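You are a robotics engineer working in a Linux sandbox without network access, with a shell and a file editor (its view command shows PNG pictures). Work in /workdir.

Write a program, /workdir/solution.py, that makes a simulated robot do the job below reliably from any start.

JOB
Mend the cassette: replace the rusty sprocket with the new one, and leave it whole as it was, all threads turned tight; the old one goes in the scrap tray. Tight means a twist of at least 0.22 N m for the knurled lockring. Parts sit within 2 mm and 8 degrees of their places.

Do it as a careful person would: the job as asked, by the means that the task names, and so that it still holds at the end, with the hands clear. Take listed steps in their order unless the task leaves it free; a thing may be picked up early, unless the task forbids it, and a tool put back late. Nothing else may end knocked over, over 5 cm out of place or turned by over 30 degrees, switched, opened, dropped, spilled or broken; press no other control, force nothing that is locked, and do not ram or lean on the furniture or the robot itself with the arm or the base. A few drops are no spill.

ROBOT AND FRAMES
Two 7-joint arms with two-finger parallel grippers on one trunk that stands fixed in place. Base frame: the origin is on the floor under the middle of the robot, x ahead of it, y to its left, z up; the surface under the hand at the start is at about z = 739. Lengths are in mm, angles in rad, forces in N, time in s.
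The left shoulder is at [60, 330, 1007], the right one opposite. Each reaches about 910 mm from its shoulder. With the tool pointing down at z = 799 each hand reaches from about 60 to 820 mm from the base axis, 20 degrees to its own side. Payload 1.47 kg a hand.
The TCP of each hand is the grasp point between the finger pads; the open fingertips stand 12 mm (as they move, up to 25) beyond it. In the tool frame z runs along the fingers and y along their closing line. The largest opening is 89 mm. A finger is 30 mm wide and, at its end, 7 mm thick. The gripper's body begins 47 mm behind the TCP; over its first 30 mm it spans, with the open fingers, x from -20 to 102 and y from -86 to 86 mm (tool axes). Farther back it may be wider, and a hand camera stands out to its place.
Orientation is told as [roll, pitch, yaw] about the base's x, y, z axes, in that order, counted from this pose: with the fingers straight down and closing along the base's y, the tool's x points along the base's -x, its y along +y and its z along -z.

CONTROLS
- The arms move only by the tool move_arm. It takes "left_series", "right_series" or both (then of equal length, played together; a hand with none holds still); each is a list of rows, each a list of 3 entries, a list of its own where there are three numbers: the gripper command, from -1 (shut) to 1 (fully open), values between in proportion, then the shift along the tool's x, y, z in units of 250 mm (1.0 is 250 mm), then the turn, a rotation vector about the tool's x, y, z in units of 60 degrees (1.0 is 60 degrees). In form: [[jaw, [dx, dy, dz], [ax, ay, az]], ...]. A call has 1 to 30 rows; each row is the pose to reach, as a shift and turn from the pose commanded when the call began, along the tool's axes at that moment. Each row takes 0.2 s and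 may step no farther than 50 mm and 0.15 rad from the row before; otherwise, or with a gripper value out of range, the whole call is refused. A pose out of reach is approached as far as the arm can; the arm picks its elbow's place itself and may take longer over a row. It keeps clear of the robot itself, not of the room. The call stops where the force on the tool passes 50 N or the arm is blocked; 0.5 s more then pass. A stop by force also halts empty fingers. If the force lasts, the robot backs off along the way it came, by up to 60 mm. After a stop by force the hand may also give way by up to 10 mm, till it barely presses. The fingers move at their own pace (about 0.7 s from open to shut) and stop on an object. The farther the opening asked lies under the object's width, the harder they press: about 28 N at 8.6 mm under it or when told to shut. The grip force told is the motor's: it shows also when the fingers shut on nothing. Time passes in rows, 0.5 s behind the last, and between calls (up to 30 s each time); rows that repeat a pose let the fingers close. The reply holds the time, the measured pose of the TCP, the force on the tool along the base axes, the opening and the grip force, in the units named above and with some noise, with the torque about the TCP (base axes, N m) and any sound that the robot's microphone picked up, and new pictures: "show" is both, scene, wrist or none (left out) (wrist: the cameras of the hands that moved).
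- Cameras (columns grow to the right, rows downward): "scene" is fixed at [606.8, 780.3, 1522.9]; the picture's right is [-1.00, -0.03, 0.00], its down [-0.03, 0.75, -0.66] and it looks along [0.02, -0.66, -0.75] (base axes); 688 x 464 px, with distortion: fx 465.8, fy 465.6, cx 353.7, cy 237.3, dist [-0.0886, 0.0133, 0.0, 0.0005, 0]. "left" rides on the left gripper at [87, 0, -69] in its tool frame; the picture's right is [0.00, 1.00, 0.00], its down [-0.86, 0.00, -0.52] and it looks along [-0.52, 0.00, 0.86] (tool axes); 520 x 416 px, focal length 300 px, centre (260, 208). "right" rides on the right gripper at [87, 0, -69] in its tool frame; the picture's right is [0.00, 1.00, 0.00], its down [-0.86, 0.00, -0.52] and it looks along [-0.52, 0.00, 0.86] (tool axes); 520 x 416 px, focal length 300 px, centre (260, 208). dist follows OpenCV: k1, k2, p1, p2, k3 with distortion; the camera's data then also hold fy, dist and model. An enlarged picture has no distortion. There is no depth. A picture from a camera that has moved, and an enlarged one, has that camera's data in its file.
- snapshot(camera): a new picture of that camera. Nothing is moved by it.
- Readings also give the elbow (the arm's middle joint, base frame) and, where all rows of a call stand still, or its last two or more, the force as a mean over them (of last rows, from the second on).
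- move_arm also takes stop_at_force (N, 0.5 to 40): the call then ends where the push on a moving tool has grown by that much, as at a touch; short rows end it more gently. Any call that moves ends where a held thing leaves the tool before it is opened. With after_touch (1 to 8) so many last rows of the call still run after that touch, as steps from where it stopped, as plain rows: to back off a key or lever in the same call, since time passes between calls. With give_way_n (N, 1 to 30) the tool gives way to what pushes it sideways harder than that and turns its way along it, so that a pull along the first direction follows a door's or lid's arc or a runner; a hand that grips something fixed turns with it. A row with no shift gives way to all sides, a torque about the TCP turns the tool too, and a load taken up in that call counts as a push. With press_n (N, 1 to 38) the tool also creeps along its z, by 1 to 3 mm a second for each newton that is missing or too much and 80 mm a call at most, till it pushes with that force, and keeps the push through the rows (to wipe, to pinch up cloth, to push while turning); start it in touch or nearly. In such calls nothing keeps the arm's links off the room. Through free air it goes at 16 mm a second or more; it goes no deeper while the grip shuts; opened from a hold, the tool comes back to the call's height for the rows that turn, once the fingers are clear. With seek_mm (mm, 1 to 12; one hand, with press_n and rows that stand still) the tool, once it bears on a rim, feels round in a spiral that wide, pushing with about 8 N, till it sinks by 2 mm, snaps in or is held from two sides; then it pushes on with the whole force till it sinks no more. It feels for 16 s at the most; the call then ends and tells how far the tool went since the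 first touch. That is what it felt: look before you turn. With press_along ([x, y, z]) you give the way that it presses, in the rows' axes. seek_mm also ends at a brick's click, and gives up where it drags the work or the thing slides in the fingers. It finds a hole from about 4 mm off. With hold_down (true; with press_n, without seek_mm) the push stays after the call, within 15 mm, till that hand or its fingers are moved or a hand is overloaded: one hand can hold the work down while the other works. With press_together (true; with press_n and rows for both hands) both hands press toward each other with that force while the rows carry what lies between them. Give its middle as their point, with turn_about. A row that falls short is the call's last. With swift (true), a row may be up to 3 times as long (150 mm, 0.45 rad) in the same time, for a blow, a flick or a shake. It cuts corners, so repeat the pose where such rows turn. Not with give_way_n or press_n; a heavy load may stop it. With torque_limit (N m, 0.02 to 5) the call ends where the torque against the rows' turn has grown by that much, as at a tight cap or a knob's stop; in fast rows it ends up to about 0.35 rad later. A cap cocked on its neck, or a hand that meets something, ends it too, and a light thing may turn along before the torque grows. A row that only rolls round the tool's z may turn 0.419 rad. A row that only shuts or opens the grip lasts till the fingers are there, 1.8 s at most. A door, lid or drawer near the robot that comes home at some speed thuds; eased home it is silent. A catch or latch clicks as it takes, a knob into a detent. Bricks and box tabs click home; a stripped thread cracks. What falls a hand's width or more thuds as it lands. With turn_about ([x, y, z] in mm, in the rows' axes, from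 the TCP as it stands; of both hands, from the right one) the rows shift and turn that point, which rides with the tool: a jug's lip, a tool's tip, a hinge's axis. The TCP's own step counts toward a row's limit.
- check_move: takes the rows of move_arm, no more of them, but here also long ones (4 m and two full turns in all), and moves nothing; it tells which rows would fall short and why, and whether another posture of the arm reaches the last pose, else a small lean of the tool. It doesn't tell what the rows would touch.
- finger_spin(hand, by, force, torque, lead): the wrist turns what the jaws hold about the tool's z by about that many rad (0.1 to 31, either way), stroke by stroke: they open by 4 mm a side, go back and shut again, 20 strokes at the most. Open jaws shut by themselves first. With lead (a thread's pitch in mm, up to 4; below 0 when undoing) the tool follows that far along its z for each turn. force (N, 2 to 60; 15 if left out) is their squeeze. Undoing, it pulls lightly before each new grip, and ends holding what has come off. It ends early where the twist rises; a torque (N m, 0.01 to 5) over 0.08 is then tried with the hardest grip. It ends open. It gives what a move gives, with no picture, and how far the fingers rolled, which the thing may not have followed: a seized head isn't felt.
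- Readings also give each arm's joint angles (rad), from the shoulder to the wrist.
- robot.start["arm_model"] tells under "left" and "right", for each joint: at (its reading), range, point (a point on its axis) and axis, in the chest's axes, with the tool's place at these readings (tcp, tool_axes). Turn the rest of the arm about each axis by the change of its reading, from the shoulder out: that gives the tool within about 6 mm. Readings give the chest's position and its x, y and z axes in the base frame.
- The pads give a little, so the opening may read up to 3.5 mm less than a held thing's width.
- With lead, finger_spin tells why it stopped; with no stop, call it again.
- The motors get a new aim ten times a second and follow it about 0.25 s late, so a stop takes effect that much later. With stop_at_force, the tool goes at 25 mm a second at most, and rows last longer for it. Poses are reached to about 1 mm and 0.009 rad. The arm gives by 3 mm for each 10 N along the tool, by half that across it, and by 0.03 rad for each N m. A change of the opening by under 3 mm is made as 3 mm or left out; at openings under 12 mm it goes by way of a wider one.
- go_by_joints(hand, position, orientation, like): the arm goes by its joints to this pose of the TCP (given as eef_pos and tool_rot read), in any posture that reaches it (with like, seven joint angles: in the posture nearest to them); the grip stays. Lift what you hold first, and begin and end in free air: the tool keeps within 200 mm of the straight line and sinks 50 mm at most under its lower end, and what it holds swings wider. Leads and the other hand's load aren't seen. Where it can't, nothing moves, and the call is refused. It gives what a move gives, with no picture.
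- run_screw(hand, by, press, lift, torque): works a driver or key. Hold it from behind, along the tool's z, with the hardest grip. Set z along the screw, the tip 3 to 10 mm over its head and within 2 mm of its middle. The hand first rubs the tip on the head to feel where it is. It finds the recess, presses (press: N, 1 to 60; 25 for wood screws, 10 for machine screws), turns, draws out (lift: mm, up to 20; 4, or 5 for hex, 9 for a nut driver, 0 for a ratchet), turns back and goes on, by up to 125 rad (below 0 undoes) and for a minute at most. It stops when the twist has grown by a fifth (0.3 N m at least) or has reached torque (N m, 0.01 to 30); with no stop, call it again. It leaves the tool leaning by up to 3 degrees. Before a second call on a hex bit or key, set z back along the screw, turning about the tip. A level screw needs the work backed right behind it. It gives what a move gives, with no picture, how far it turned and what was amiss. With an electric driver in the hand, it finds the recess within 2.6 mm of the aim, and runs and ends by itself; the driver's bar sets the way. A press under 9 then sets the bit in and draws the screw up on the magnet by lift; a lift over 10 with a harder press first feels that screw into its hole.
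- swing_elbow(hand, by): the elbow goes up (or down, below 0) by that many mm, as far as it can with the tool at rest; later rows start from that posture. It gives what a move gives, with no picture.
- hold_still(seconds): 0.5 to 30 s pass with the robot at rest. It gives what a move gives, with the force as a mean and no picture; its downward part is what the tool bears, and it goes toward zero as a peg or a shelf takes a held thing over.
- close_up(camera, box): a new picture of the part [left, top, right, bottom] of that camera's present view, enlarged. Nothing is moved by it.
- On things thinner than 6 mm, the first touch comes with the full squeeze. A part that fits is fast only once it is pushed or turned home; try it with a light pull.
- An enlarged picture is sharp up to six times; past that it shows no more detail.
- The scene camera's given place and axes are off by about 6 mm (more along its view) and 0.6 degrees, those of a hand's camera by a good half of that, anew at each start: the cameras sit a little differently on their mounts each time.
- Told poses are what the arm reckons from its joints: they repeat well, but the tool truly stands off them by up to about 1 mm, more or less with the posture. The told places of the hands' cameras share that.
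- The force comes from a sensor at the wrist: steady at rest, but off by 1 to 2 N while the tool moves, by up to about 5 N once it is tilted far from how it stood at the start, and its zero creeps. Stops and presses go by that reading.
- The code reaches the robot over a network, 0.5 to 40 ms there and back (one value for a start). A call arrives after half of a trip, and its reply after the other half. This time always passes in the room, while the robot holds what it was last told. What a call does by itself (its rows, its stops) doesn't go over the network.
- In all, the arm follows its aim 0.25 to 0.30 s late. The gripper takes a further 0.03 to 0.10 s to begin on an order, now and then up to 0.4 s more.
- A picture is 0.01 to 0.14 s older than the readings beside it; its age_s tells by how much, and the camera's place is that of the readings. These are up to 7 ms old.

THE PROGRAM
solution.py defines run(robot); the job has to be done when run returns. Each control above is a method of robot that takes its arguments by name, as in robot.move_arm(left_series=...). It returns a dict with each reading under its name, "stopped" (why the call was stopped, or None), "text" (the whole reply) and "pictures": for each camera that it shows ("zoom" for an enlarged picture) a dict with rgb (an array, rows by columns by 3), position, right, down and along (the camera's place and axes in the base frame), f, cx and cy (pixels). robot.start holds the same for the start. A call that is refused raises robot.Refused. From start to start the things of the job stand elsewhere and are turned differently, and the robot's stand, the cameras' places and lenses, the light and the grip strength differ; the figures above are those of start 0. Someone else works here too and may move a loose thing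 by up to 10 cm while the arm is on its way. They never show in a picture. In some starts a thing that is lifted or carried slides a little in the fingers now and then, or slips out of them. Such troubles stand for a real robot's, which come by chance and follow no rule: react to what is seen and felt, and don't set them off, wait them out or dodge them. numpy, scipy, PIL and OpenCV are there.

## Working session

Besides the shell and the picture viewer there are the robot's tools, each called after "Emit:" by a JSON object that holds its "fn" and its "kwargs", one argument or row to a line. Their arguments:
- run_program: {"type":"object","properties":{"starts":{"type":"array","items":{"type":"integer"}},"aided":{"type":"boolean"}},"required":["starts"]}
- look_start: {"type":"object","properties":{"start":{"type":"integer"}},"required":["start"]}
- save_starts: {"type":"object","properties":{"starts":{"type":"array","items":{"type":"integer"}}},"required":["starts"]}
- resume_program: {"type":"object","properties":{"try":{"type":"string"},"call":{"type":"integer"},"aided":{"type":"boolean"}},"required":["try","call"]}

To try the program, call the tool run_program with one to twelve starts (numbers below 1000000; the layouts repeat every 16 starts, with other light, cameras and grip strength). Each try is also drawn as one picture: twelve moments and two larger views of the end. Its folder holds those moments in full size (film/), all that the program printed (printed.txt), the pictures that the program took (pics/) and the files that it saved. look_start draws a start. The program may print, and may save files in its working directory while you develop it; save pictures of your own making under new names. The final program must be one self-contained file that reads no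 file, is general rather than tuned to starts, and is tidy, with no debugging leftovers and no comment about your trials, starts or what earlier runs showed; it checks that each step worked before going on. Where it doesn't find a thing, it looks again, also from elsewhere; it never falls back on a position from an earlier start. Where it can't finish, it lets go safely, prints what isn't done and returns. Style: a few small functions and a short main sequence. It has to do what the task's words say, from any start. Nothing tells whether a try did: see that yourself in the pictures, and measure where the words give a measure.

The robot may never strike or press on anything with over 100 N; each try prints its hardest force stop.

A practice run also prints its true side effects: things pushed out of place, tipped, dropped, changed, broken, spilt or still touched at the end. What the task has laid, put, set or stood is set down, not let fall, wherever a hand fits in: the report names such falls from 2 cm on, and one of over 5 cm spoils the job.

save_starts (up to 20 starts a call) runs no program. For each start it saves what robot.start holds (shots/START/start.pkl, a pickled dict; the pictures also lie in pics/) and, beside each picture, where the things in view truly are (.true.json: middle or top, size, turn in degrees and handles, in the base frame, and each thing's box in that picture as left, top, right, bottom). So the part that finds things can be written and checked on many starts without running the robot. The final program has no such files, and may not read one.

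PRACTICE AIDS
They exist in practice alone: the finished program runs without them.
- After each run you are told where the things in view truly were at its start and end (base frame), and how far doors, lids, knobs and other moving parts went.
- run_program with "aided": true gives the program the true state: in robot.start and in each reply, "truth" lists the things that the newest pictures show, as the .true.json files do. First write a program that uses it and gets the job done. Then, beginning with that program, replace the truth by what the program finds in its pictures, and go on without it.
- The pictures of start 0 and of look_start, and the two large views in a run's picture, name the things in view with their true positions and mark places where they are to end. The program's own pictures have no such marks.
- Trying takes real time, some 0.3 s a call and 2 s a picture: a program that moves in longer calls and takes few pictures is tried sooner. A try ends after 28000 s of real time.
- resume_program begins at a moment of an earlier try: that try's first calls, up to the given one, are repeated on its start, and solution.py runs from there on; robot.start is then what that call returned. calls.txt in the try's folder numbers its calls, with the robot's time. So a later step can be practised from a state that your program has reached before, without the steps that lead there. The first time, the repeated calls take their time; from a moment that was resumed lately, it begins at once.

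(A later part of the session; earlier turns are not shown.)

```bash
cd /workdir && cat src/d_arm.py src/e_job.py
```

```text
# ---------------------------------------------------------------- arm

SHOULDER = np.array([60.0, 330, 1007])
OPEN_POSTURE = [0, 0.4, 0, 1.3, 0, 1.3, -1.3]       # joint angles with room to all sides
STIFFNESS = np.array([2.7, 2.7, 1.4])               # N/mm, with the fingers down
PICTURE_CENTRE = np.array([260, 208])
HAND_CAMERA = Pose(np.array([87.0, 0, -69]), np.array([[0, -0.856, -0.517], [1, 0, 0], [0, -0.517, 0.856]]))


def tip_length(opening):
    """How far the fingertips stand beyond the TCP; they swing forward as they shut."""
    return np.sqrt(55 ** 2 - (opening / 2 - 9) ** 2) - 30.04


def hand_points(opening):
    """Points on the fingers, the gripper's body and the camera, in the tool's frame."""
    fingers = [(x, side * (opening / 2 + y), z) for x in (-15, 0, 15) for side in (-1, 1) for y in (0, 9)
               for z in np.linspace(tip_length(opening), -47, 12)]
    body = [(x, y, z) for x in (-20, 20) for y in range(-72, 73, 12) for z in (-47, -62, -77)]
    return np.array(fingers + body + [(x, y, -47) for x in range(30, 103, 12) for y in (-24, 0, 24)])


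def reachable(tool):
    x, y, z = tool.apply(-247 * UP) - SHOULDER
    return np.hypot(np.hypot(x, y) - 76 * abs(tool.R[2, 2]), z) < 645


def within_reach(tool):
    while not reachable(tool):
        tool = tool.moved(-2 * heading(bearing(tool.p - SHOULDER)))
    return tool


class Arm:
    """One arm with its camera, moved in the base frame."""

    def __init__(self, robot, side):
        self.robot, self.side = robot, side
        self.pause(0.5)
        self.aim, self.opening = self.pose, 89
        self.mount, self.scale = level((0, 0, 0)), 1.0

    def read(self, reply):
        position, rpy, self.width, self.force, self.torque = (
            np.array(reply[f"{self.side}_{name}"], float)
            for name in ("eef_pos", "tool_rot", "width", "wrist_force", "torque"))
        self.pose = Pose(position, Rotation.from_euler("xyz", rpy).as_matrix() @ FINGERS_DOWN)
        self.reply = reply  #dbg

    def pause(self, seconds):
        self.read(self.robot.hold_still(seconds=seconds))

    def follow(self, steps, **options):
        """Runs through shifts and turns in the tool's axes; tells whether it got to the end."""
        rows = [[self.opening / 44.5 - 1, list(shift / 250), list(rotation / (60 * DEG))] for shift, rotation in steps]
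        reply = self.robot.move_arm(**{f"{self.side}_series": rows}, **options)
        self.read(reply)
        note(self, options)  #dbg
        arrived = not reply["stopped"] and "out of reach" not in reply["text"]
        self.aim = self.aim @ Pose(steps[-1][0], turn(steps[-1][1]))
        if "press_n" in options:
            self.aim.p[2] = self.pose.p[2] - self.force[2] / STIFFNESS[2]
        if not arrived:
            self.aim = self.pose
        if "left the tool" in str(reply["stopped"]):
            raise Trouble("the part slipped out of the fingers")
        if "passed its limit" in str(reply["stopped"]):
            raise Trouble("the hand struck something")
        return arrived

    def move(self, goal, step=45, swing=0.14, rest=0, **options):
        """Moves the tool straight to the goal; tells whether it got there without a stop."""
        while True:
            way = self.aim.inverse() @ goal
            rotation = Rotation.from_matrix(way.R).as_rotvec()
            count = int(max(np.linalg.norm(way.p) / step, np.linalg.norm(rotation) / swing)) + 1
            shares = np.minimum(np.arange(1, count + rest + 1) / count, 1)[:30]
            arrived = self.follow([(way.p * share, rotation * share) for share in shares], **options)
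            if shares[-1] == 1 or not arrived:
                return arrived

    def unfold(self, goal):
        """Goes to the goal in a posture far from the ends of the joints, where the arm can."""
        rpy = Rotation.from_matrix(goal.R @ FINGERS_DOWN).as_euler("xyz")
        try:
            self.read(self.robot.go_by_joints(hand=self.side, position=list(goal.p), orientation=list(rpy),
                                              like=OPEN_POSTURE))
            note(self, 'by joints')  #dbg
            self.aim = self.pose
        except self.robot.Refused as refusal:
            print("No change of posture:", refusal)

    @property
    def holding(self):
        return self.opening == 0 and self.width > 1.5

    def lift(self, height, **options):
        return self.move(self.aim.moved(height * UP), **options)

    def advance(self, distance, **options):
        return self.move(self.aim @ level(distance * UP), **options)

    def spin(self, angle, swing=0.4, **options):
        """Rolls the wrist, anticlockwise as seen from above."""
        shares = np.linspace(0, 0.5, int(abs(angle) / 2 / swing) + 2)[1:]
        return all(self.follow([(0 * UP, -angle * share * UP) for share in shares], **options) for _ in range(2))

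    def set_opening(self, opening):
        self.opening = min(float(opening), 89)
        self.move(self.aim)

    def settle(self, goal, across=0.5, along=1.5):
        """Goes to the goal and corrects what the readings show to be left."""
        self.move(goal, step=25, rest=2)
        for gain in (0.9, 0.6, 0.8, 0.5, 0.7, 0.4):
            shift, rotation = goal.p - self.pose.p, Rotation.from_matrix(goal.R @ self.pose.R.T).as_rotvec()
            if np.all(np.abs(shift) <= (across, across, along)) and np.abs(rotation).max() < 0.6 * DEG:
                break
            self.move(self.aim.moved(gain * np.clip(shift, -4, 4), gain * rotation), rest=1)
        if np.linalg.norm(goal.p - self.pose.p) > 3:
            raise Trouble("the hand does not get to where it has to be")

    def touch_down(self, depth, force=3, step=1.0):
        """Sinks until the tool meets something; tells whether it did."""
        return not self.lift(-depth, step=step, stop_at_force=force)

    def feel_height(self, depth, push=1.2):
        """The height at which the fingertips bear on something."""
        if not self.touch_down(depth):
            raise Trouble("the fingers met nothing where a surface should be")
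        self.lift(-push, rest=2)
        log('   felt', self.pose.p[2] - tip_length(self.width), self.force)  #dbg
        return self.pose.p[2] - tip_length(self.width)

    def view(self, target=None, size=0):
        """A picture, enlarged to this half size round the target where one is given."""
        if target is None:
            picture = self.robot.snapshot(camera=self.side)["pictures"][self.side]
        else:
            x, y, z = (self.pose @ HAND_CAMERA @ self.mount).inverse().apply(target)
            half = np.clip(size * 300 / z / 208, 1 / 6, 1) * PICTURE_CENTRE
            middle = np.clip(PICTURE_CENTRE + 300 / z * np.array([x, y]), half, 2 * PICTURE_CENTRE - half)
            box = [int(round(value)) for value in (*(middle - half), *(middle + half))]
            picture = self.robot.close_up(camera=self.side, box=box)["pictures"]["zoom"]
        keep(self, picture)  #dbg
        return View(picture, self.mount, self.scale)


# ---------------------------------------------------------------- the bench and what is on it

WORK_YAW = 90 * DEG             # the wrist turns freely to both sides from here
YAW_RANGE = (25 * DEG, 315 * DEG)
GRIP_STEP = 22.5 * DEG          # parts sit squarely between the pads at these steps from their x axis
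STROKE = 14 * GRIP_STEP         # of the wrist on the lockring
TIGHT = 0.22                    # N m
LOOKOUTS = [(x, y) for x in (650, 400) for y in (-100, 100, 300, 500)]
COMMON_GROUND = (430, 0)        # in easy reach of both hands
HELPER_REST = downward((300, -400, 1100), 0)
RED = np.array([1.0, -1.0, 0.0])


@dataclass(eq=False)
class Part:
    name: str
    shape: object               # gives its plates for a height of its underside
    seat: float                 # the height of its underside on the hub
    width: float                # between the pads
    thickness: float
    reach: float                # of the fingertips below its underside, in a grip
    teeth: int = 0
    support: "Part" = None      # the ring on which a sprocket is parked, so that the pads get round its edge
    pose: Pose = None           # of the middle of its underside, where it was last known to be
    place: str = "hub"          # or "peg", "parked", "astray", "tray"
    overturned: bool = False
    tried: tuple = ()           # the wrist's yaws in grips that failed

    def plates(self):
        return self.shape(overturned=self.overturned)

    def faces(self):
        return [self.shape(overturned=side) for side in (False, True)[:1 if self.shape is spacer else 2]]

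    def turns(self, span=14.0):
        return np.arange(-span, span + 0.1, 2.8) * DEG if self.teeth else (0.0,)


def sprocket_part(name, teeth, tooth=SOUND_TOOTH, **more):
    return Part(f"{name} sprocket", partial(sprocket, teeth, tooth=tooth), FIRST_SEAT + (14 - teeth) * PITCH,
                2.9 + 4.02 * teeth, SPROCKET, 2.1, teeth, **more)


def spacer_part(name, row):
    return Part(f"{name} spacer", spacer, FIRST_SEAT + SPROCKET + row * PITCH, 40.6, SPACER, -0.2)


class Bench:
    """Knows where things are, and looks for them."""

    def __init__(self, robot):
        self.arm, self.helper = Arm(robot, "left"), Arm(robot, "right")
        self.lockring = Part("lockring", lockring, LOCKRING_SEAT, 39.9, LOCKRING, -4.8)
        lower, upper = spacer_part("lower", 0), spacer_part("upper", 1)
        self.rusty = sprocket_part("rusty", 14, WORN_TOOTH)
        self.new = sprocket_part("new", 14, support=lower, place="peg")
        self.above = [lower, sprocket_part("13 tooth", 13, support=upper),
                      upper, sprocket_part("12 tooth", 12, support=self.lockring), self.lockring]
        self.parts = [self.rusty, self.new] + self.above
        self.stand, self.tray = level((600, 150, 739)), None
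        self.held = None        # the pose of the carried part in the tool's frame

    def height(self, nominal):
        return self.stand.p[2] + nominal * self.arm.scale

    def on_axis(self, nominal):
        return self.stand.moved(nominal * self.arm.scale * UP)

    def off_axis(self, position):
        return np.linalg.norm((position - self.stand.p)[:2])

    def ground_under(self, position):
        return self.on_axis(SPLINE_TOP) if self.off_axis(position) < 30 else level((*position[:2], self.height(9)))

    def cassette(self):
        return bare_stand() + [plate for part in self.parts if part.place == "hub" for plate in part.shape(part.seat)]

    def travel(self, goal):
        """Takes the tool to the goal over the top of everything."""
        arm, clear = self.arm, self.height(100) + 45
        yaws = np.array([arm.aim.yaw, goal.yaw]) % (2 * np.pi)
        if np.linalg.norm((goal.p - arm.aim.p)[:2]) > 40 or np.ptp(yaws) > 1:
            if arm.aim.p[2] < clear - 5:
                arm.lift(clear - arm.aim.p[2])
            above = within_reach(goal.moved(max(clear - goal.p[2], 0) * UP))
            if np.ptp(yaws) > 2.7:
                arm.move(within_reach(downward((arm.aim.p + above.p) / 2, yaws.mean())))
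            if not arm.move(above):
                arm.unfold(above)
        arm.move(goal, rest=2)
        if np.linalg.norm(arm.aim.p - arm.pose.p) > 2.5:
            arm.aim = arm.pose

    def lookout(self, spot):
        tool = downward((0, 0, 0), WORK_YAW, 24 * DEG)
        return within_reach(tool.moved((*spot[:2], self.height(0) + 340) - tool.apply(HAND_CAMERA.p)))

    def lookouts(self, near):
        """Pictures of the table from above, the nearest to this place first."""
        for spot in [near] + sorted(LOOKOUTS, key=lambda spot: np.linalg.norm((spot - near[:2]) * (2, 1))):
            self.travel(self.lookout(spot))
            yield self.arm.view()

    def free_spot(self, wish=None):
        wish = self.stand.p - 115 * heading(bearing(self.stand.p)) if wish is None else np.r_[wish, self.height(0)]
        return find_free_spot(next(self.lookouts(wish)), wish, self.stand.p)

    def find_tray(self):
        for view in self.lookouts((self.tray or self.stand).p):
            tray = find_rectangle(view, self.height(0) + 28, RED)
            if tray:
                self.tray = level((*tray.p[:2], self.height(0) + 4))
                return
        raise Trouble("the scrap tray is nowhere to be seen")

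    def find_stand(self):
        """Finds the cassette by its largest sprocket, and then which way round it stands."""
        shape, largest = self.cassette(), sprocket(24, FIRST_SEAT - 4 * PITCH)
        for view in self.lookouts(self.stand.p):
            score, pose = best(view.search(largest, level((*view.camera.p[:2], self.height(rise))), 170,
                                           np.arange(0, 15, 3) * DEG) for rise in range(-30, 21, 10))
            if score < 0.25:
                continue
            view = self.arm.view(pose.p + 60 * UP, 85)
            _, pose = best(view.search(largest, view.nearer(pose, share / 100), 8) for share in range(-4, 5))
            pose = view.refine(largest, pose, rise=20)
            turned = [pose @ level((0, 0, 0), tooth * 15 * DEG) for tooth in range(24)]
            score, pose = best((view.score(shape, pose), pose) for pose in turned)
            log('find_stand', _, np.sort([view.score(shape, p) for p in turned])[-3:], pose.p, pose.yaw / DEG)  #dbg
            if score > 0.3:
                self.stand = level((*pose.p[:2], self.height(0)), pose.yaw)
                return
        raise Trouble("the stand is nowhere to be seen")

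    def sight_stand(self, yaw, rises=(0,)):
        """Hovers over the hub and measures where it stands now; gives the picture and the fitted pose."""
        shape = self.cassette()
        for _ in range(3):
            self.travel(within_reach(downward(self.on_axis(NOSE_TOP).p + 65 * UP, yaw)))
            view = self.arm.view(self.on_axis(70).p, 58)
            _, pose = best(view.search(shape, self.stand.moved(rise * UP), 25, (-0.04, 0, 0.04)) for rise in rises)
            pose = view.refine(shape, pose, rise=0.05 + np.ptp(rises))
            log('stand', _, view.score(shape, pose), pose.p, pose.yaw / DEG)  #dbg
            if view.score(shape, pose) > 0.3:
                self.stand = level((*pose.p[:2], self.height(0)), pose.yaw)
                return view, pose
            self.find_stand()
        raise Trouble("the cassette does not show clearly")

    def calibrate(self, shots):
        """Finds how the camera sits on the hand from pictures taken while the wrist turned over the hub."""
        def posed(x):
            return self.stand.moved((x[0], x[1], 0), x[2] * DEG * UP), Pose(x[3:6], turn(x[6:] * DEG))

        def misfits(x):
            stand, mount = posed(x)
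            return np.concatenate([soften(misfit(stand, view.told @ mount, self.arm.scale)) for view, misfit in shots]
                                  + [100 * HAND_CAMERA.R[2:] @ x[6:]])
        x = least_squares(misfits, np.zeros(9)).x
        log('calibrated', x, np.abs(misfits(x)).mean(), self.arm.scale * 100)  #dbg
        self.stand, self.arm.mount = posed(x)

    def survey(self):
        """Finds the things, and measures the table's height, the parts' scale and the camera's mount."""
        arm, shots = self.arm, []
        arm.unfold(downward((550, 200, 1020), WORK_YAW))
        self.find_stand()
        self.travel(downward(self.free_spot() + 45 * UP, WORK_YAW))
        table = self.stand.p[2] = arm.feel_height(65)
        for yaw in (10, 130, 250, 90):
            view, seen = self.sight_stand(yaw * DEG, range(-20, 13, 4))
            shots.append((view, view.match(self.cassette(), seen, 0.5)))
        arm.scale = (view.camera.p[2] - table) / (view.camera.p[2] - seen.p[2])
        self.calibrate(shots)
        arm.set_opening(45 * arm.scale)
        arm.settle(downward(self.on_axis(NOSE_TOP).p + 33 * UP, WORK_YAW))
        scale = (arm.feel_height(22) - table) / SPLINE_TOP
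        arm.lift(15)
        if abs(scale - arm.scale) > 0.05:
            raise Trouble("the cassette is not as high as it looks")
        arm.scale, arm.opening = scale, 89
        self.calibrate(shots)

    def crowding(self, points):
        """How near these points come to the cassette, the stand's base, the table and the parked parts."""
        x, y, z = self.stand.inverse().apply(points).T / self.arm.scale
        radius = np.hypot(x, y)
        solids = [[(114.5 - radius - z) / 1.4, z - 60, NOSE_TOP - z], [70 - abs(x), 60 - abs(y), BASE_TOP - z], [-z]]
        solids += [[30 - np.hypot(*(points - part.pose.p).T[:2]), 10 - z] for part in self.parts if part.place == "parked"]
        return sum(max(np.min(depths, 0).max() + 4, 0) for depths in solids)

    def wrist_yaw(self, part):
        """Keeps the wrist near its middle, and the camera away from the stand beside a fallen part."""
        if part.place != "astray":
            twist = wrap(part.pose.yaw - self.stand.yaw) * bool(part.teeth)
            yaw = max(WORK_YAW + twist / 2.5, 35 * DEG + max(twist, 0))
            return yaw + wrap(part.pose.yaw - yaw, GRIP_STEP)
        beside = 12 < self.off_axis(part.pose.p) < 170
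        return np.clip(bearing(self.stand.p - part.pose.p) % (2 * np.pi), *YAW_RANGE) if beside else WORK_YAW

    def sight(self, part):
        """Hovers over where a loose part is thought to be and measures its pose; tells whether it is there."""
        for _ in range(3):
            before, yaw = part.pose.p, self.wrist_yaw(part)
            high = part.place == "astray" or self.off_axis(before) < 150
            z = max(before[2] + 68, self.height(100) + 45 if high else 0)
            self.travel(within_reach(downward((*before[:2], z), yaw) @ level((-30 if self.held else 0, 0, 0))))
            view = self.arm.view(before, 48)
            if not recognise(view, part) or self.mistaken(view, part):
                return False
            if np.linalg.norm(part.pose.p - before) < 12 and abs(self.wrist_yaw(part) - yaw) < 1:
                break
        return True

    def mistaken(self, view, part):
        """Whether what looks like the part is another part of its kind, or a peg of the same colour as its board."""
        face, around = (np.median(view.colours(part.pose, radius, z=part.thickness), 0)
                        for radius in (19.2, part.width / 2 + 8))
        log('   contrast', np.linalg.norm(face - around))  #dbg
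        return np.linalg.norm(face - around) < 0.13 and not part.teeth and self.off_axis(part.pose.p) > 60 or any(
            other is not part and other.teeth == part.teeth and other.pose and other.place != "hub"
            and np.linalg.norm((other.pose.p - part.pose.p)[:2]) < 8 for other in self.parts)

    def resting_places(self, view):
        """The ways in which a part may lie, each as a pose and how far it may be shifted from it."""
        places = [(level((view.camera.p[0] + x, view.camera.p[1] + y, self.height(z))), 95)
                  for x in (-90, 90) for y in (-90, 90) for z in (2, 16)]
        on_hub, on_teeth, against_base = (1, 0, 94, 0, 18), (16, 25, 85, 0.75, 10), (4, 80, 9, 0.45, 70)
        for count, radius, z, lean, shift in (on_hub, on_teeth, against_base):
            pose = level(np.array([radius, 0, z]) * self.arm.scale).moved(0, (0, lean, 0))
            places += [(self.stand @ level((0, 0, 0), 2 * np.pi * side / count) @ pose, shift) for side in range(count)]
        return places

    def likely_poses(self, view, part):
        shape, places = part.shape(), self.resting_places(view)[:8 if part.place == "peg" else None]
        for _ in range(12):
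            score, part.pose = best(view.search(shape, pose, shift, part.turns()[::2]) for pose, shift in places)
            log('scan', score, part.pose.p, part.pose.tilt / DEG)  #dbg
            if score < (0.3 if part.teeth else 0.45):
                return
            view.ignore(shape, part.pose)
            if not self.mistaken(view, part):
                yield part.pose

    def scan(self, part):
        return any(self.sight(part) for view in self.lookouts((part.pose or self.stand).p)
                   for _ in islice(self.likely_poses(view, part), 2))

    def whereabouts(self, part, last):
        position, flat = part.pose.p, part.pose.tilt < 5 * DEG
        if part is self.rusty and np.linalg.norm((position - self.tray.p) * (1, 1, 2)) < 60:
            return "tray"
        if part is self.new and flat and self.off_axis(position) > 130 and position[2] > self.height(11):
            return "peg"
        if part.place == "parked" and flat and not part.overturned and np.linalg.norm(position - last.p) < 8:
            return "parked"
        return "astray"

    def find(self, part):
        """Looks for a part where it was last, then all over the table."""
        last = part.pose
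        if part.place == "hub":
            self.sight_stand(WORK_YAW)
            part.pose = self.on_axis(part.seat)
        elif last and self.sight(part) or self.scan(part):
            part.place = self.whereabouts(part, last)
        else:
            part.pose, part.place = last, "astray"
            raise Trouble(f"the {part.name} is nowhere to be seen")


def recognise(view, part):
    """Looks for a part round its supposed pose, and notes how it lies; tells whether it is there."""
    fits = [view.locate(shape, part.pose, part.turns()) for shape in part.faces()]
    score, pose = best(fits)
    log('sight', part.name, score, pose.p, pose.p - part.pose.p, pose.yaw / DEG, pose.tilt / DEG, np.array([fit[0] for fit in fits]))  #dbg
    if score < 0.45:
        return False
    overturned = part.shape is lockring and fits[1][0] > 0.75 * fits[0][0]
    if overturned:
        pose = fits[1][1]
    if part.teeth:
        marked = turn_to_mark(view, pose, part.teeth)
        pose, overturned = marked or turn_to_grooves(view, pose, part.faces()[1][0], part.teeth), not marked
    part.pose, part.overturned = pose if pose.tilt > 3 * DEG else level(pose.p, pose.yaw), overturned
    return True
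```

```bash
cd /workdir && cat src/f_hand.py src/z_dbg.py
```

```text
# ---------------------------------------------------------------- handling

def check_grip(arm, part):
    if abs(arm.width - part.width * arm.scale) > 2.5:
        raise Trouble(f"the {part.name} is not squarely in the fingers")


def grip_pose(arm, part, yaw, reach, pitch=0.0):
    """The tool's pose with the pads round the part's edge; a pitched hand grips with the pads' corners."""
    return (part.pose @ downward(-reach * arm.scale * UP, yaw - part.pose.yaw, pitch)
            @ level((14 * np.sign(pitch), 0, -tip_length(part.width * arm.scale))))


def plan_grip(bench, part):
    """The squarest grip on a fallen part that is in reach, has room and is unlike those that failed."""
    arm, options = bench.arm, []
    lies_flat = part.teeth and part.pose.tilt < 10 * DEG and bench.off_axis(part.pose.p) > 30
    hand = hand_points(part.width * arm.scale + 6)
    for step, pitch in product(range(16), (0, 0.15, 0.3, 0.5, 0.75)[bool(lies_flat):]):
        tool = grip_pose(arm, part, part.pose.yaw + step * GRIP_STEP, 0, pitch)
        yaw = tool.yaw % (2 * np.pi)
        if YAW_RANGE[0] < yaw < YAW_RANGE[1] and reachable(tool) and reachable(tool @ level(-60 * UP)):
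            cost = (0.15 * bench.crowding(tool.apply(hand)) + 1.5 * pitch + 0.6 * tool.tilt
                    + 0.5 * sum(np.cos(yaw - tried) ** 4 for tried in part.tried)
                    + 0.05 * abs(yaw - bench.wrist_yaw(part)))
            options.append((-cost, tool))
    if not options:
        raise Trouble(f"the {part.name} is out of reach")
    log('plan', best(options)[0], best(options)[1].yaw / DEG, best(options)[1].tilt / DEG, (part.pose.inverse() @ best(options)[1]).tilt)  #dbg
    return best(options)[1]


def reach_for_fallen(bench, part):
    """Feels its way to a fallen part, until the fingertips are past its edge or on what it lies on."""
    arm, grip, normal = bench.arm, plan_grip(bench, part), part.pose.R[:, 2]
    part.tried += (grip.yaw,)
    near = grip.moved((part.thickness + 4) * normal)
    far = near @ level(-45 * UP)
    bench.travel(within_reach(far.moved(max(bench.height(100) + 45 - far.p[2], 0) * UP)))
    if not all(arm.move(goal, step=5, stop_at_force=4) for goal in (far, near)):
        raise Trouble(f"something is in the way to the {part.name}")
    arm.settle(near)
    if not arm.move(arm.aim.moved(-(part.thickness + 9) * normal), step=1, stop_at_force=3):
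        arm.move(arm.aim.moved(-0.5 * normal), rest=1)
    return grip


def reach_for_placed(bench, part):
    arm, reach = bench.arm, 5 if part.place == "peg" else part.reach
    grip, clearance = grip_pose(arm, part, bench.wrist_yaw(part), reach), part.thickness + max(1.6 * reach, 0) + 3
    arm.settle(grip.moved(clearance * UP))
    if part.shape is spacer:
        arm.touch_down(clearance + 4)
        arm.lift(-0.5, rest=1)
    elif not arm.touch_down(clearance, step=2):
        arm.settle(grip, 0.7, 0.5)
    return grip


def grasp(bench, part):
    arm = bench.arm
    arm.opening = part.width * arm.scale + 6
    grip = reach_for_fallen(bench, part) if part.place == "astray" else reach_for_placed(bench, part)
    log('depth', (arm.pose.p - grip.p) @ part.pose.R)  #dbg
    if (arm.pose.p - grip.p) @ part.pose.R[:, 2] > 3 + part.thickness / 4:
        raise Trouble(f"the fingers do not get round the {part.name}")
    arm.set_opening(0)
    check_grip(arm, part)
    bench.held = arm.pose.inverse() @ part.pose
    log('grasped', part.name, float(arm.width) / arm.scale, bench.held.p, arm.force)  #dbg


def measure_held(bench, part):
    """Measures how the part lies between the fingers now."""
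    arm, shape = bench.arm, part.plates()
    check_grip(arm, part)
    guess = arm.pose @ bench.held
    view = arm.view(guess.p + part.thickness * UP, 0.5 * part.width + 6)
    for rises, tilts, span in (((0,), (0,), 5.6), (range(-3, 13, 3), (-0.3, -0.15, 0, 0.15, 0.3), 11.2)):
        _, pose = best(view.search(shape, guess.moved(rise * UP, tilt * arm.pose.R[:, 1]), 18, part.turns(span))
                       for rise in rises for tilt in tilts)
        for _ in range(2):
            pose = view.refine(shape, pose, rise=3, tilt=0.1)
        new = arm.pose.inverse() @ pose  #dbg
        log('held', part.name, view.score(shape, pose), new.p, new.p - bench.held.p, Rotation.from_matrix(new.R @ bench.held.R.T).as_rotvec() / DEG)  #dbg
        if view.score(shape, pose) > 0.4:
            bench.held = arm.pose.inverse() @ pose
            return
    raise Trouble(f"the {part.name} does not show clearly in the fingers")


def tool_for(bench, part, target):
    """The tool's pose that puts the held part at the target; a ring may lie there any way round."""
    tool = target @ bench.held.inverse()
    return tool if part.teeth else target @ level((0, 0, 0), WORK_YAW - tool.yaw) @ bench.held.inverse()


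def release(bench, part, place):
    arm = bench.arm
    pose = arm.pose @ bench.held
    part.pose, part.place, bench.held = level(pose.p, pose.yaw), place, None
    log('released', part.name, part.pose.p, part.pose.p[2] - bench.height(0))  #dbg
    arm.set_opening(arm.width + 9)


def lever_off_peg(bench):
    """Tips the held sprocket over its peg's shoulder; a straight pull would lift the light board with it."""
    arm = bench.arm
    upright, unloaded = arm.aim, arm.force[2]
    for side, press in ((1, 6), (-1, 6), (1, 10), (-1, 10)):
        shoulder = level(bench.held.p + (0, 19 * side, 0))
        arm.move(arm.aim, rest=4, press_n=press)
        arm.move(arm.aim @ shoulder.moved(0, (11 * DEG * side, 0, 0)) @ shoulder.inverse(), swing=0.02, press_n=press)
        arm.lift(8 + press, step=3, rest=3)
        log('levered', arm.force[2] - unloaded, arm.pose.p - upright.p)  #dbg
        arm.aim = arm.pose
        if arm.force[2] > unloaded - 1.2:
            return
        arm.move(upright, step=2, swing=0.04)
    raise Trouble("the new sprocket is stuck on its peg")


def regrip_lockring(bench, yaw, rise):
    """Lets go of the lockring, turns the wrist to this yaw and grips again, this far above the seat."""
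    arm, ring = bench.arm, bench.lockring
    arm.set_opening(ring.width * arm.scale + 8)
    arm.spin(yaw - arm.aim.yaw % (2 * np.pi))
    arm.aim = arm.pose
    ring.pose = bench.on_axis(LOCKRING_SEAT + np.clip(rise, 0, 3))
    arm.settle(grip_pose(arm, ring, yaw, ring.reach), 0.5, 0.8)
    arm.set_opening(0)
    check_grip(arm, ring)
    bench.held = arm.pose.inverse() @ ring.pose


def unscrew(bench):
    arm = bench.arm
    for count in range(10):
        regrip_lockring(bench, 10 * DEG, count * 0.85)
        arm.spin(STROKE, swing=0.3 if count else 0.15)
        seated = arm.pose.p[2]
        if arm.lift(9, step=1.5, stop_at_force=4) and arm.pose.p[2] > seated + 6:
            log('unscrewed', count)  #dbg
            return
    raise Trouble("the lockring does not come off")


def pick_up(bench, part):
    """Takes the part from wherever it is and lifts it free."""
    arm = bench.arm
    grasp(bench, part)
    if part.place == "peg":
        lever_off_peg(bench)
    elif part is bench.lockring and bench.off_axis(part.pose.p) < 2 and part.pose.tilt < 0.1 and not part.overturned:
        unscrew(bench)
    elif part.place != "parked" and not arm.advance(-20 if part.place == "hub" else -50, step=3, stop_at_force=10):
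        raise Trouble(f"the {part.name} is stuck")
    part.place, part.tried = "astray", ()


def set_down(bench, part, spot, margin, place):
    """Lowers the held part level onto the spot without pressing it there; the last stretch goes by feel."""
    arm = bench.arm
    arm.settle(level(spot + margin * UP, (arm.pose @ bench.held).yaw) @ bench.held.inverse(), 1.0)
    arm.touch_down(margin - 1.2, step=1.5)
    check_grip(arm, part)
    release(bench, part, place)


def park(bench, part, spot):
    """Sets a ring on this spot of the mat, or a sprocket on its ring."""
    if part.support:
        bench.find(part.support)
        if part.support.place != "parked":
            raise Trouble(f"the {part.support.name} is not where it was parked")
        spot = part.support.pose.p + part.support.thickness * bench.arm.scale * UP
    bench.travel(downward(spot + 68 * UP, WORK_YAW))
    measure_held(bench, part)
    set_down(bench, part, spot, 6, "parked")


def turn_over(bench, part, spot):
    """Passes the part to the other hand, fingertips to fingertips, which sets it down other side up."""
    arm, helper = bench.arm, bench.helper
    bench.travel(downward(spot + 160 * UP, WORK_YAW))
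    measure_held(bench, part)
    middle = bench.held @ level(part.thickness / 2 * arm.scale * UP)
    middle = middle @ level((0, 0, 0), middle.inverse().yaw - WORK_YAW)
    meeting = Pose(np.r_[COMMON_GROUND, bench.height(170)], turn((-90 * DEG, 0, 0)))
    beyond = tip_length(arm.width) - 6
    taking = meeting @ level(-beyond * UP, np.pi)
    arm.settle(meeting @ middle.inverse())
    helper.unfold(taking @ level(-120 * UP))
    helper.opening = arm.width + 14
    helper.settle(taking @ level(-25 * UP))
    if helper.advance(25, step=3, stop_at_force=5):
        helper.set_opening(0)
    log('handover', helper.width, arm.width, helper.force, arm.force)  #dbg
    if abs(helper.width - arm.width) < 4:
        release(bench, part, "astray")
        part.pose, part.overturned = level(spot), False
        arm.advance(-50, step=10)
        arm.move(downward((400, 400, bench.height(260)), WORK_YAW))
        helper.move(downward(spot + (beyond + 15) * UP, 0), step=25, rest=2)
        helper.touch_down(30)
    withdraw_helper(bench)
    if bench.held:
        raise Trouble(f"the other hand does not get hold of the {part.name}")


def withdraw_helper(bench):
    helper = bench.helper
    if np.linalg.norm(helper.aim.p - HELPER_REST.p) > 20:
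        helper.set_opening(helper.width + 10)
        helper.advance(-130, step=20)
        helper.move(HELPER_REST)


def scrap(bench, part):
    """Sets the part down in the tray, with the hand leaning outward as far as the distance needs."""
    arm = bench.arm
    for _ in range(3):
        floor = bench.tray.p
        tools = (downward(floor, bearing(SHOULDER - floor), lean) @ level(-bench.held.p)
                 for lean in np.arange(0, 60, 3) * DEG)
        tool = next((tool for tool in tools if reachable(tool.moved(90 * UP))), None)
        if not tool:
            raise Trouble("the scrap tray is out of reach")
        bench.travel(tool.moved(65 * UP))
        view = arm.view()
        near_half = floor + 35 * heading(bearing(floor - SHOULDER) + np.linspace(-1.3, 1.3, 9))
        redness = sample(view.image, view.project(near_half)[None])[0] @ RED
        log('tray', redness, tool.tilt / DEG)  #dbg
        if redness.min() > 0.3 and not arm.touch_down(48 - 30 * np.sin(tool.tilt), step=3) and arm.touch_down(30):
            check_grip(arm, part)
            return release(bench, part, "tray")
        bench.find_tray()
    raise Trouble("the way into the scrap tray is not free")


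def engaged_height(part):
    """How far down a part has to be for the hub to guide it."""
    return part.seat + 4.4 if part.shape is lockring else max(part.seat + 0.9, SPLINE_TOP - 3.5)


def fit_to_mount(bench, part):
    """Whether the held part gets that far down before the fingertips meet the sprocket below it."""
    overhang = -bench.held.inverse().apply(hand_points(bench.arm.width))[:, 2].min() / bench.arm.scale
    below = max(plate.top for plate in bench.cassette() if plate.outer.max() > 22)
    log('overhang', overhang, engaged_height(part) - below)  #dbg
    return bench.held.tilt < 8 * DEG and overhang < engaged_height(part) - below + 0.7


def slide_on(bench, part):
    """Lowers the held part over the hub, working it about where it catches; tells whether it went on."""
    arm, engaged = bench.arm, bench.height(engaged_height(part))
    arm.settle(tool_for(bench, part, bench.on_axis(NOSE_TOP + 2.5)), 0.4, 1.0)
    unloaded = arm.force
    arm.touch_down((NOSE_TOP - part.seat) * arm.scale + 7, force=4, step=1.2)
    for radius in (0.6, 1.0, 1.4, 1.8):
        log('gap', part.name, radius, (arm.pose @ bench.held).p - bench.on_axis(part.seat).p, wrap((arm.pose @ bench.held).yaw - bench.stand.yaw) / DEG, arm.force - unloaded)  #dbg
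        if (arm.pose @ bench.held).p[2] < engaged - (0.6 if radius < 1 else 0):
            return True
        relief = (arm.force - unloaded) / STIFFNESS * (1, 1, 0) @ arm.aim.R
        swell = np.r_[radius * np.sin(np.linspace(0, 3, 16)) ** 0.5, 0, 0, 0]
        arm.follow([(relief + size * heading(0.9 * row), 2.2 * DEG * size * np.sin(1.4 * row) * UP)
                    for row, size in enumerate(swell)], press_n=5)
    return (arm.pose @ bench.held).p[2] < engaged


def press_home(bench, part, opening):
    """Presses on a mounted part with the fingertips, and tells by how much it stands proud of its seat."""
    arm, top = bench.arm, part.seat + part.thickness
    arm.lift(22, rest=1)
    arm.aim, arm.opening = arm.pose, opening * arm.scale
    arm.settle(downward(bench.on_axis(max(top, NOSE_TOP) + 3).p + tip_length(arm.opening) * UP, arm.aim.yaw), 0.7)
    for _ in range(3):
        proud = arm.feel_height(28, push=3) - bench.height(top)
        log('proud', part.name, proud)  #dbg
        if proud < 0.7:
            break
    arm.lift(25)
    return proud


def mount(bench, part):
    """Puts the held part on the hub; one that has slid in the fingers is parked for a new grip instead."""
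    for _ in range(3):
        bench.sight_stand(tool_for(bench, part, bench.stand).yaw)
        measure_held(bench, part)
        if not fit_to_mount(bench, part):
            return next_leg(bench, part, "parked")(bench, part)
        if slide_on(bench, part):
            break
    else:
        raise Trouble(f"the {part.name} does not go onto the hub")
    check_grip(bench.arm, part)
    if part is bench.lockring:
        tighten(bench)
    release(bench, part, "astray")
    if part.shape is not spacer and abs(press_home(bench, part, 40 if part.teeth else 26)) > 0.9:
        raise Trouble(f"the {part.name} is not home")
    part.place = "hub"


def tighten(bench):
    """Runs the held lockring down its thread, then twists it tight."""
    arm = bench.arm
    arm.lift(arm.pose.p[2] - 1.5 - arm.aim.p[2])
    arm.spin(10 * DEG - WORK_YAW, swing=0.15, torque_limit=0.15)
    for count in range(7):
        regrip_lockring(bench, 10 * DEG + STROKE, 2.5 - count * 0.85)
        arm.lift(-1)
        if not arm.spin(-STROKE, swing=0.2, torque_limit=0.12):
            break
    else:
        raise Trouble("the lockring does not take the thread")
    for yaw in (0, 8, 16):
        regrip_lockring(bench, 150 * DEG + wrap(arm.pose.yaw - 150 * DEG, GRIP_STEP) + yaw * DEG, 0)
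        idle, twist = arm.torque[2], 0
        for _ in range(11):
            arm.move(arm.aim.moved(0, -(3 + 40 * max(0.25 - twist, 0)) * DEG * UP), swing=0.05, rest=2)
            twist = max(twist, arm.torque[2] - idle)
            if twist > 1.45 * TIGHT:
                break
        log('tight', count, _, twist, idle)  #dbg
        if twist > 1.2 * TIGHT:
            return
    raise Trouble("the lockring does not come tight")


def let_go(bench, part):
    """Empties the hands safely after a mishap, and takes them clear."""
    arm = bench.arm
    arm.pause(1.5)
    withdraw_helper(bench)
    if bench.held:
        part.pose = bench.ground_under((arm.pose @ bench.held).p)
        if arm.holding and part.place == "astray":
            spot = bench.free_spot()
            bench.travel(downward(spot + 68 * UP, WORK_YAW))
            part.pose = level(spot)
            with suppress(Trouble):
                set_down(bench, part, spot, 35, "astray")
    bench.held = None
    arm.set_opening(arm.width + 9)
    if arm.pose.tilt > 10 * DEG:
        arm.advance(-45, step=10)
    arm.lift(max(bench.height(100) + 45 - arm.pose.p[2], 0), rest=2)
    arm.aim = arm.pose


def next_leg(bench, part, goal):
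    """What to do with the part once it is in the hand; a fallen part is first put straight."""
    if goal == "tray":
        return scrap
    if part.overturned:
        return partial(turn_over, spot=bench.free_spot(COMMON_GROUND))
    if goal == "parked" or part.place == "astray":
        return partial(park, spot=None if part.support else bench.free_spot())
    return mount


def bring(bench, part, goal):
    """Brings a part to its goal, starting over where it slips or will not go; tells whether it got there."""
    mishaps = 0
    for _ in range(16):
        save_state(bench, part, goal)  #dbg
        try:
            if mishaps:
                let_go(bench, part)
            if part.support and part.support.place == "astray" and not bring(bench, part.support, "parked"):
                break
            overturned, deliver = part.overturned, next_leg(bench, part, goal)
            bench.arm.opening = 89
            bench.find(part)
            if part.place != goal and part.overturned == overturned:
                pick_up(bench, part)
                deliver(bench, part)
            if part.place == goal:
                return True
        except Trouble as trouble:
            print(f"Mishap with the {part.name}: {trouble}.")
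            log('MISHAP', part.name, trouble)  #dbg
            mishaps += 1
            if mishaps > 2:
                part.place = "astray"
    let_go(bench, part)
    return False


def mend(bench):
    bench.helper.move(HELPER_REST)
    bench.survey()
    bench.find(bench.new)
    bench.find_tray()
    steps = [(part, "parked") for part in reversed(bench.above)] + [(bench.rusty, "tray")]
    for part, goal in steps + [(part, "hub") for part in [bench.new] + bench.above]:
        if not bring(bench, part, goal) and (goal != "tray" or bench.off_axis(part.pose.p) < 60):
            raise Trouble(f"the {part.name} does not get to its place")


def run(robot):
    bench = Bench(robot)
    try:
        mend(bench)
    except (Trouble, robot.Refused) as trouble:
        print(f"Stopped: {trouble}.")
    with suppress(Trouble, robot.Refused):
        bench.travel(bench.lookout(bench.stand.p - (100, 0, 0)))
    bench.arm.view()  #dbg
    missing = [part.name for part in bench.parts if part.place != ("tray" if part is bench.rusty else "hub")]
    print(f"Not done; out of place: {', '.join(missing)}." if missing else "The cassette is mended and tight.")
import pickle, time
np.set_printoptions(precision=2, suppress=True, linewidth=200)
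LOG = open('log.txt', 'w'); COUNT = [0]
def log(*a):
    print(*[round(float(x), 2) if isinstance(x, (float, np.floating)) else x for x in a], file=LOG, flush=True)
def note(a, options):
    r = a.reply
    ex = [l for l in r['text'].split('\n') if not l.startswith(('left_', 'right_', 'chest', 'time')) and 'mean' not in l and 'allow' not in l and 'so far' not in l and l.strip()]
    log(f"      t={r['time']:.1f}", a.pose.p, f"yaw={a.pose.yaw/DEG:.1f} w={a.width}", a.force, f"Tz={a.torque[2]}", np.round(r[a.side+'_joint angles'],1)[[0,1,6]], options or '', ' | '.join(ex).replace('the force on the tool changed by as much as was asked','F').replace('(left hand)','').split('; the commanded')[0][:220])
def keep(a, picture):
    COUNT[0] += 1
    pickle.dump(dict(pic=picture, tool=(a.pose.p, a.pose.R), width=a.width, mount=(a.mount.p, a.mount.R), scale=a.scale), open(f'v{COUNT[0]:03d}.pkl', 'wb'))
    log('   picture', COUNT[0])
def save_state(bench, part, goal):
    COUNT.append(0); a = bench.arm; P = lambda p: p and (p.p.tolist(), p.R.tolist())
    log('STATE', len(COUNT) - 1, part.name, part.place, '->', goal, 't=%.1f' % max(a.reply['time'], bench.helper.reply['time']))
    open(f'state{len(COUNT) - 1}.txt', 'w').write(repr(dict(time=a.reply['time'], mount=P(a.mount), scale=float(a.scale), stand=P(bench.stand), tray=P(bench.tray), opening=float(a.opening),
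        parts={p.name: (P(p.pose), p.place, bool(p.overturned)) for p in bench.parts}, part=part.name, goal=goal)))
def load_state(robot, s):
    b = Bench(robot); P = lambda p: p and Pose(np.array(p[0]), np.array(p[1])); N = {p.name: p for p in b.parts}
    b.arm.mount, b.arm.scale, b.stand, b.tray, b.arm.opening = P(s['mount']), s['scale'], P(s['stand']), P(s['tray']), s['opening']
    steps = [(p, 'parked') for p in b.above[::-1]] + [(b.rusty, 'tray')] + [(p, 'hub') for p in [b.new] + b.above]
    for n, (p, place, o) in s['parts'].items(): N[n].pose, N[n].place, N[n].overturned = P(p), place, o
    return b, steps[[(p.name, d) for p, d in steps].index((s['part'], s['goal'])):]
```

```bash
cd /workdir && cat tmp/ed.py tmp/ds.py tmp/off.py tmp/e3.py; cat tmp/x3.py; cat build.py; cat lg dl; nproc; ls; ls runs 2>/dev/null | tail -30
```

```text
def sub(p, pairs):
    s=open('/workdir/src/'+p).read()
    for a,b in pairs:
        assert s.count(a)==1,(p,a,s.count(a))
        s=s.replace(a,b)
    open('/workdir/src/'+p,'w').write(s)
def fn(p, name, new):
    "replace a top-level function or a method"
    import re
    s=open('/workdir/src/'+p).read()
    m=re.search(r'^( *)def '+name+r'\(', s, re.M); ind=m.group(1)
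    e=re.compile(r'\n+(?= {0,%d}[^\s)])'%len(ind)).search(s, m.end())
    end=e.start() if e else len(s.rstrip('\n'))
    s=s[:m.start()]+new.strip('\n')+s[end:] if new.strip() else s[:m.start()]+s[e.end():]
    open('/workdir/src/'+p,'w').write(s)
import re, glob, pickle, ast, numpy as np
D=[]
for run in sorted(glob.glob('runs/025_start*')+glob.glob('runs/027_start*')+glob.glob('runs/028_start*')+glob.glob('runs/029_start*')):
    cur=None; stand=None; state=None; L=open(run+'/log.txt').read().split('\n')
    for i,l in enumerate(L):
        if l.startswith('stand '): n=[float(x) for x in re.findall(r'-?\d+\.\d*',l)]; stand=n[2:6]
        if l.startswith('STATE'):
            state=eval(open(f'{run}/state{l.split()[1]}.txt').read(),{'np':np}); cur=None
        if l.startswith('TRUTH'):
            T=[([float(x) for x in m[:3]],float(m[3]),float(m[4])) for m in re.findall(r'\[(-?\d+\.0), (-?\d+\.0), (\d+\.0)\], (-?\d+\.0), (\d+)',l)]
            m=re.match(r'TRUTH ([a-z0-9 ]+) \[',l); name=m.group(1) if m else (state['part'] if state and '025' not in run else None)
            if state and '025' not in run and 'spacer' in name:
                T=[t for t in T if not any('spacer' in k and k!=name and v[1]!='astray' and np.linalg.norm(np.subtract((v[0] or [stand[:3]])[0],t[0])[:2])<4 and (v[1]=='parked' or len(T)>1) for k,v in state['parts'].items())]
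            cur=(name,T[0]) if T and name else None
        if l.startswith(('plan','DROP','depth')): cur=None
        if l.startswith('   picture') and cur:
            n=int(l.split()[1]); nxt=[x for x in L[i+1:i+4] if not x.startswith('   overt')][0]
            d=pickle.load(open(f'{run}/v{n:03d}.pkl','rb'))
            guess=None
            if nxt.startswith('sight'):
                k=[float(x) for x in re.findall(r'-?\d+\.\d*',nxt)]; guess=np.subtract(k[1:4],k[4:7])
            if nxt.startswith('stand'): cur=None; continue
            D.append(dict(run=run,n=n,name=cur[0],truth=cur[1],stand=stand,wide=d['pic']['f']<330,guess=guess,state=state if '025' not in run else None))
pickle.dump(D,open('tmp/ds.pkl','wb')); print(len(D),sum(d['wide'] for d in D))
exec(open('tmp/v.py').read())
for f in ('d_arm','e_job','f_hand'): exec(open(f'/workdir/src/{f}.py').read())
OUT=[]
def log(*a): OUT.append(' '.join(str(round(float(x),2)) if isinstance(x,(float,np.floating)) else str(x) for x in a))
class Arm:
    def __init__(s,*a): pass
def setup(e):
    d=load(e['run'],e['n']); b=Bench(None); b.arm.scale=d['scale']; b.stand=level(e['stand'][:3],e['stand'][3]*DEG); b.tray=level((0,0,0))
    N={p.name:p for p in b.parts}; part=N[e['name']]
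    if e['state']:
        for n,(p,place,o) in e['state']['parts'].items(): N[n].pose,N[n].place=p and Pose(np.array(p[0]),np.array(p[1])),place
    else:
        for p in b.above[::-1]+[b.rusty]:
            p.place='astray'
            if p is part: break
    part.place='astray'; OUT.clear()
    return d,b,part
def err(b,part,e): return part.pose.apply(part.thickness/2*b.arm.scale*UP)-e['truth'][0]
D=pickle.load(open('tmp/ds.pkl','rb'))
exec(open('tmp/off.py').read())
cv2.setNumThreads(1)
def job(e):
    d,b,part=setup(e); T=np.array(e['truth'][0]); v=d['view']
    g=e['guess'] if e['guess'] is not None else b.ground_under(T+(5,-4,0)).p
    part.pose=level(g); t=time.time(); ok=recognise(v,part); near=np.linalg.norm((g-T)[:2])<28
    E=err(b,part,e); tt=min(e['truth'][2],180-e['truth'][2]); good=ok and np.linalg.norm(E)<4 and abs(part.pose.tilt/DEG-tt)<5 and (part.shape is spacer or part.overturned==(e['truth'][2]>90))
    face,around=(np.median(v.colours(part.pose,r,z=part.thickness),0) for r in (19.2,part.width/2+8)); c=face-around
    tag='good' if good else 'BAD' if ok and np.linalg.norm(E[:2])<20 else 'FALSE' if ok else 'MISS' if near else 'none'
    sc=OUT[0].split('[')[-1]
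    return tag,f"{e['run'][6:]:12} {e['n']:3} {part.name[:5]:5} tilt {e['truth'][2]:.0f}/{part.pose.tilt/DEG:.0f} err {E.round()} [{sc} r={b.off_axis(part.pose.p):.0f} z={part.pose.p[2]-b.height(0):.0f} chroma {np.linalg.norm(c-c.mean()):.2f} red {face@RED:.2f} {[o for o in OUT if 'groov' in o]} {time.time()-t:.0f}s"
from multiprocessing import Pool
R=Pool(2).map(job,[e for e in D if not e['wide']])
pickle.dump(R,open('tmp/e3.pkl','wb'))
import collections; print(collections.Counter(r[0] for r in R))
for r in sorted(R):
    if r[0] not in ('none','good') or 'groov' in r[1] or 'rusty' in r[1] and r[0]=='good': print(*r)
TRUE = {'lockring': 'lockring', '12': 'twelve', '13': 'thirteen', 'upper': 'spacer', 'lower': 'spacer', 'rusty': 'rusty', 'new': 'new spr'}
def truth(robot, part, cams=('left', 'scene')):
    for cam in cams:
        t = robot.snapshot(camera=cam)['truth']
        t = t if isinstance(t, list) else [x for v in t.values() for x in (v['things'] if isinstance(v, dict) else v)]
        t = [(x['name'], x['centre'], x['yaw'], x['tilt']) for x in t if TRUE[part.name.split()[0]] in x['name']]
        if t: break
    return t
def drop(bench, part, rng):
    arm = bench.arm
    distance = 0 if rng.random() < 0.3 else rng.uniform(5, 100)
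    way = heading(bearing(bench.stand.p) + np.pi + rng.uniform(-.6, .6) if part is not bench.rusty else -np.pi / 2 + rng.uniform(-.3, .2))
    bench.travel(within_reach(downward(bench.on_axis(NOSE_TOP).p + (65 if distance == 0 else 50) * UP, WORK_YAW)))
    if distance == 0:
        arm.set_opening(arm.width + 14)
    else:
        rows = [[(-1 if i < 2 else 1), list(way @ arm.aim.R * distance / 3 * (i + 1) / 250), [0, 0, 0]] for i in range(5)]
        arm.read(bench.arm.robot.move_arm(left_series=rows)); arm.aim = arm.pose; arm.opening = 89
    log('DROP', part.name, distance)
class Over(BaseException): pass
def drops(robot, bench, rng):
    global pick_up, save_state
    real, dropped, state, since = pick_up, set(), save_state, [0]
    def pick_up(bench, part):
        real(bench, part)
        if part not in dropped and (part.teeth or rng.random() < 0.6):
            dropped.add(part); drop(bench, part, rng); since[0] = bench.arm.reply['time']; raise Trouble('dropped')
        dropped.add(part)
    def save_state(bench, part, goal):
        state(bench, part, goal)
        if part.place == 'astray':
            t = truth(robot, part, ['scene']) or truth(robot, part, ['left'])
            log('TRUTH', [(k[1:], bench.stand.inverse().apply(np.array(k[1])).round()) for k in t])
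            if bench.arm.reply['time'] > since[0] + 220 > 220 or bench.arm.reply['time'] > 750: raise Over
        elif bench.arm.reply['time'] > 600: raise Over
    for part in bench.above[::-1]: bring(bench, part, 'parked')
    bench.find_tray(); bring(bench, bench.rusty, 'tray')
def wedges(robot, bench, rng, pairs):
    arm = bench.arm
    for part in bench.above[::-1][:2 * pairs]: bring(bench, part, 'parked')
    ring = part.support; mode = 'first'; off = 0
    while arm.reply['time'] < 700:
        arm.opening = 89; bench.sight(part); grasp(bench, part); arm.lift(40, rest=2)
        for k in range(6):
            t = min(truth(robot, ring, ['left']) or [(0, (0, 0, 0))], key=lambda k: np.linalg.norm(k[1][:2] - arm.pose.p[:2]))
            stuck = t[1][2] > bench.height(20)
            log('WEDGE' if stuck else 'free', mode, off, arm.force[2])
            if stuck:
                arm.view(arm.pose.p - 20 * UP, 40)
                for name in ('shake', 'tap', 'lever+', 'lever-', 'rub'):
                    if name == 'shake': arm.follow([(z * UP, 0 * UP) for z in (-100, 0, -100, 0)], swift=True)
                    else:
                        top = arm.aim; arm.lift(-32); arm.touch_down(14, step=2)
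                        if 'lever' in name:
                            side = 1 if '+' in name else -1; sh = level(bench.held.p + (0, 19 * side, 0))
                            arm.move(arm.aim @ sh.moved(0, (11 * DEG * side, 0, 0)) @ sh.inverse(), swing=0.02, press_n=6)
                        if name == 'rub': arm.move(arm.aim.moved((8, 0, 0), 0.5 * UP), step=1, press_n=6)
                        arm.lift(20); arm.move(top, rest=2)
                    t = min(truth(robot, ring, ['left']), key=lambda k: np.linalg.norm(k[1][:2] - arm.pose.p[:2]))
                    log('  REMEDY', name, t[1][2] - bench.height(0), arm.force[2])
                    if t[1][2] < bench.height(20): break
                else: return
            if k in (0, 3) or stuck: bench.sight(ring)
            off = rng.choice([0, 0, 4]); mode = rng.choice(['3', '3', '12']) if k < 5 else rng.choice(['drop', '3r'])
            spot = ring.pose.p + ring.thickness * arm.scale * UP + off * heading(rng.uniform(0, 7)) + rng.normal(0, .4, 3) * (1, 1, 0)
            tool = downward(spot, WORK_YAW + rng.uniform(-.3, .3)) @ level(-bench.held.p)
            arm.move(tool.moved(4 * UP), rest=1)
            if mode == 'drop': arm.touch_down(2.8)
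            else: arm.touch_down(20, force=int(mode.strip('r')), step=1 if mode != '12' else 2.5)
            if k < 5: arm.lift(40, rest=2)
        release(bench, part, 'parked')
def run(robot):
    x = robot.start['left_eef_pos'][0]; rng = np.random.default_rng(int(x * 10) + 1)
    bench = Bench(robot)
    bench.helper.move(HELPER_REST); bench.survey()
    try:
        if abs(x - 386) < 1 or abs(x - 470) < 1 or abs(x - 439.7) < 1: wedges(robot, bench, rng, 1)
        elif abs(x - 513) < 1: wedges(robot, bench, rng, 2)
        else: drops(robot, bench, rng)
    except (Over, Trouble) as e: print('over', e)
import sys,glob
src=''.join(open(f).read() for f in sorted(glob.glob('/workdir/src/[a-h]_*.py')))
if 'final' in sys.argv: src=''.join(l for l in src.splitlines(True) if not l.rstrip().endswith('#dbg'))
else: src+='\n\n'+open('/workdir/src/z_dbg.py').read()+''.join('\n'+open(f).read() for f in sys.argv[1:])
compile(src,'solution.py','exec'); open('/workdir/solution.py','w').write(src); print(len(src.splitlines()),'lines')
#!/bin/bash
# lg run : summary lines
grep -v '^      t=\|picture\|settle' runs/$1/log.txt | cut -c1-${2:-150}
#!/bin/bash
grep '^TRUTH\|^plan\|^DROP\|^MISHAP\|^handover\|^grasped\|^released' runs/$1/log.txt | grep -v 'dropped$' | sed 's/array//g; s/ tooth//g; s/ sprocket//g; s/^\(grasped [a-z0-9 ]*[0-9.]*\) .*/\1/; s/^released.*/rel/; s/MISHAP [a-z0-9]* \(spacer \)\?/!! /' | tr -s ' ' | tr '\n' ';' | sed 's/DROP/\nDROP/g; s/TRUTH/\n   T/g' | cut -c1-${2:-200}; echo
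2
build.py
dev
dl
fuzz.py
lg
mont.py
pics
pm.py
runs
shots
solution.py
src
src_bak1
src_bak2
start0
tmp
025_start3
025_start4
025_start5
025_start6
025_start7
025_start8
025_start9
026_start100
026_start101
026_start102
026_start103
026_start105
026_start106
026_start107
026_start108
026_start109
026_start110
026_start111
027_start0
027_start1
027_start10
027_start12
027_start14
027_start15
027_start2
027_start4
027_start5
027_start6
027_start7
027_start9
```

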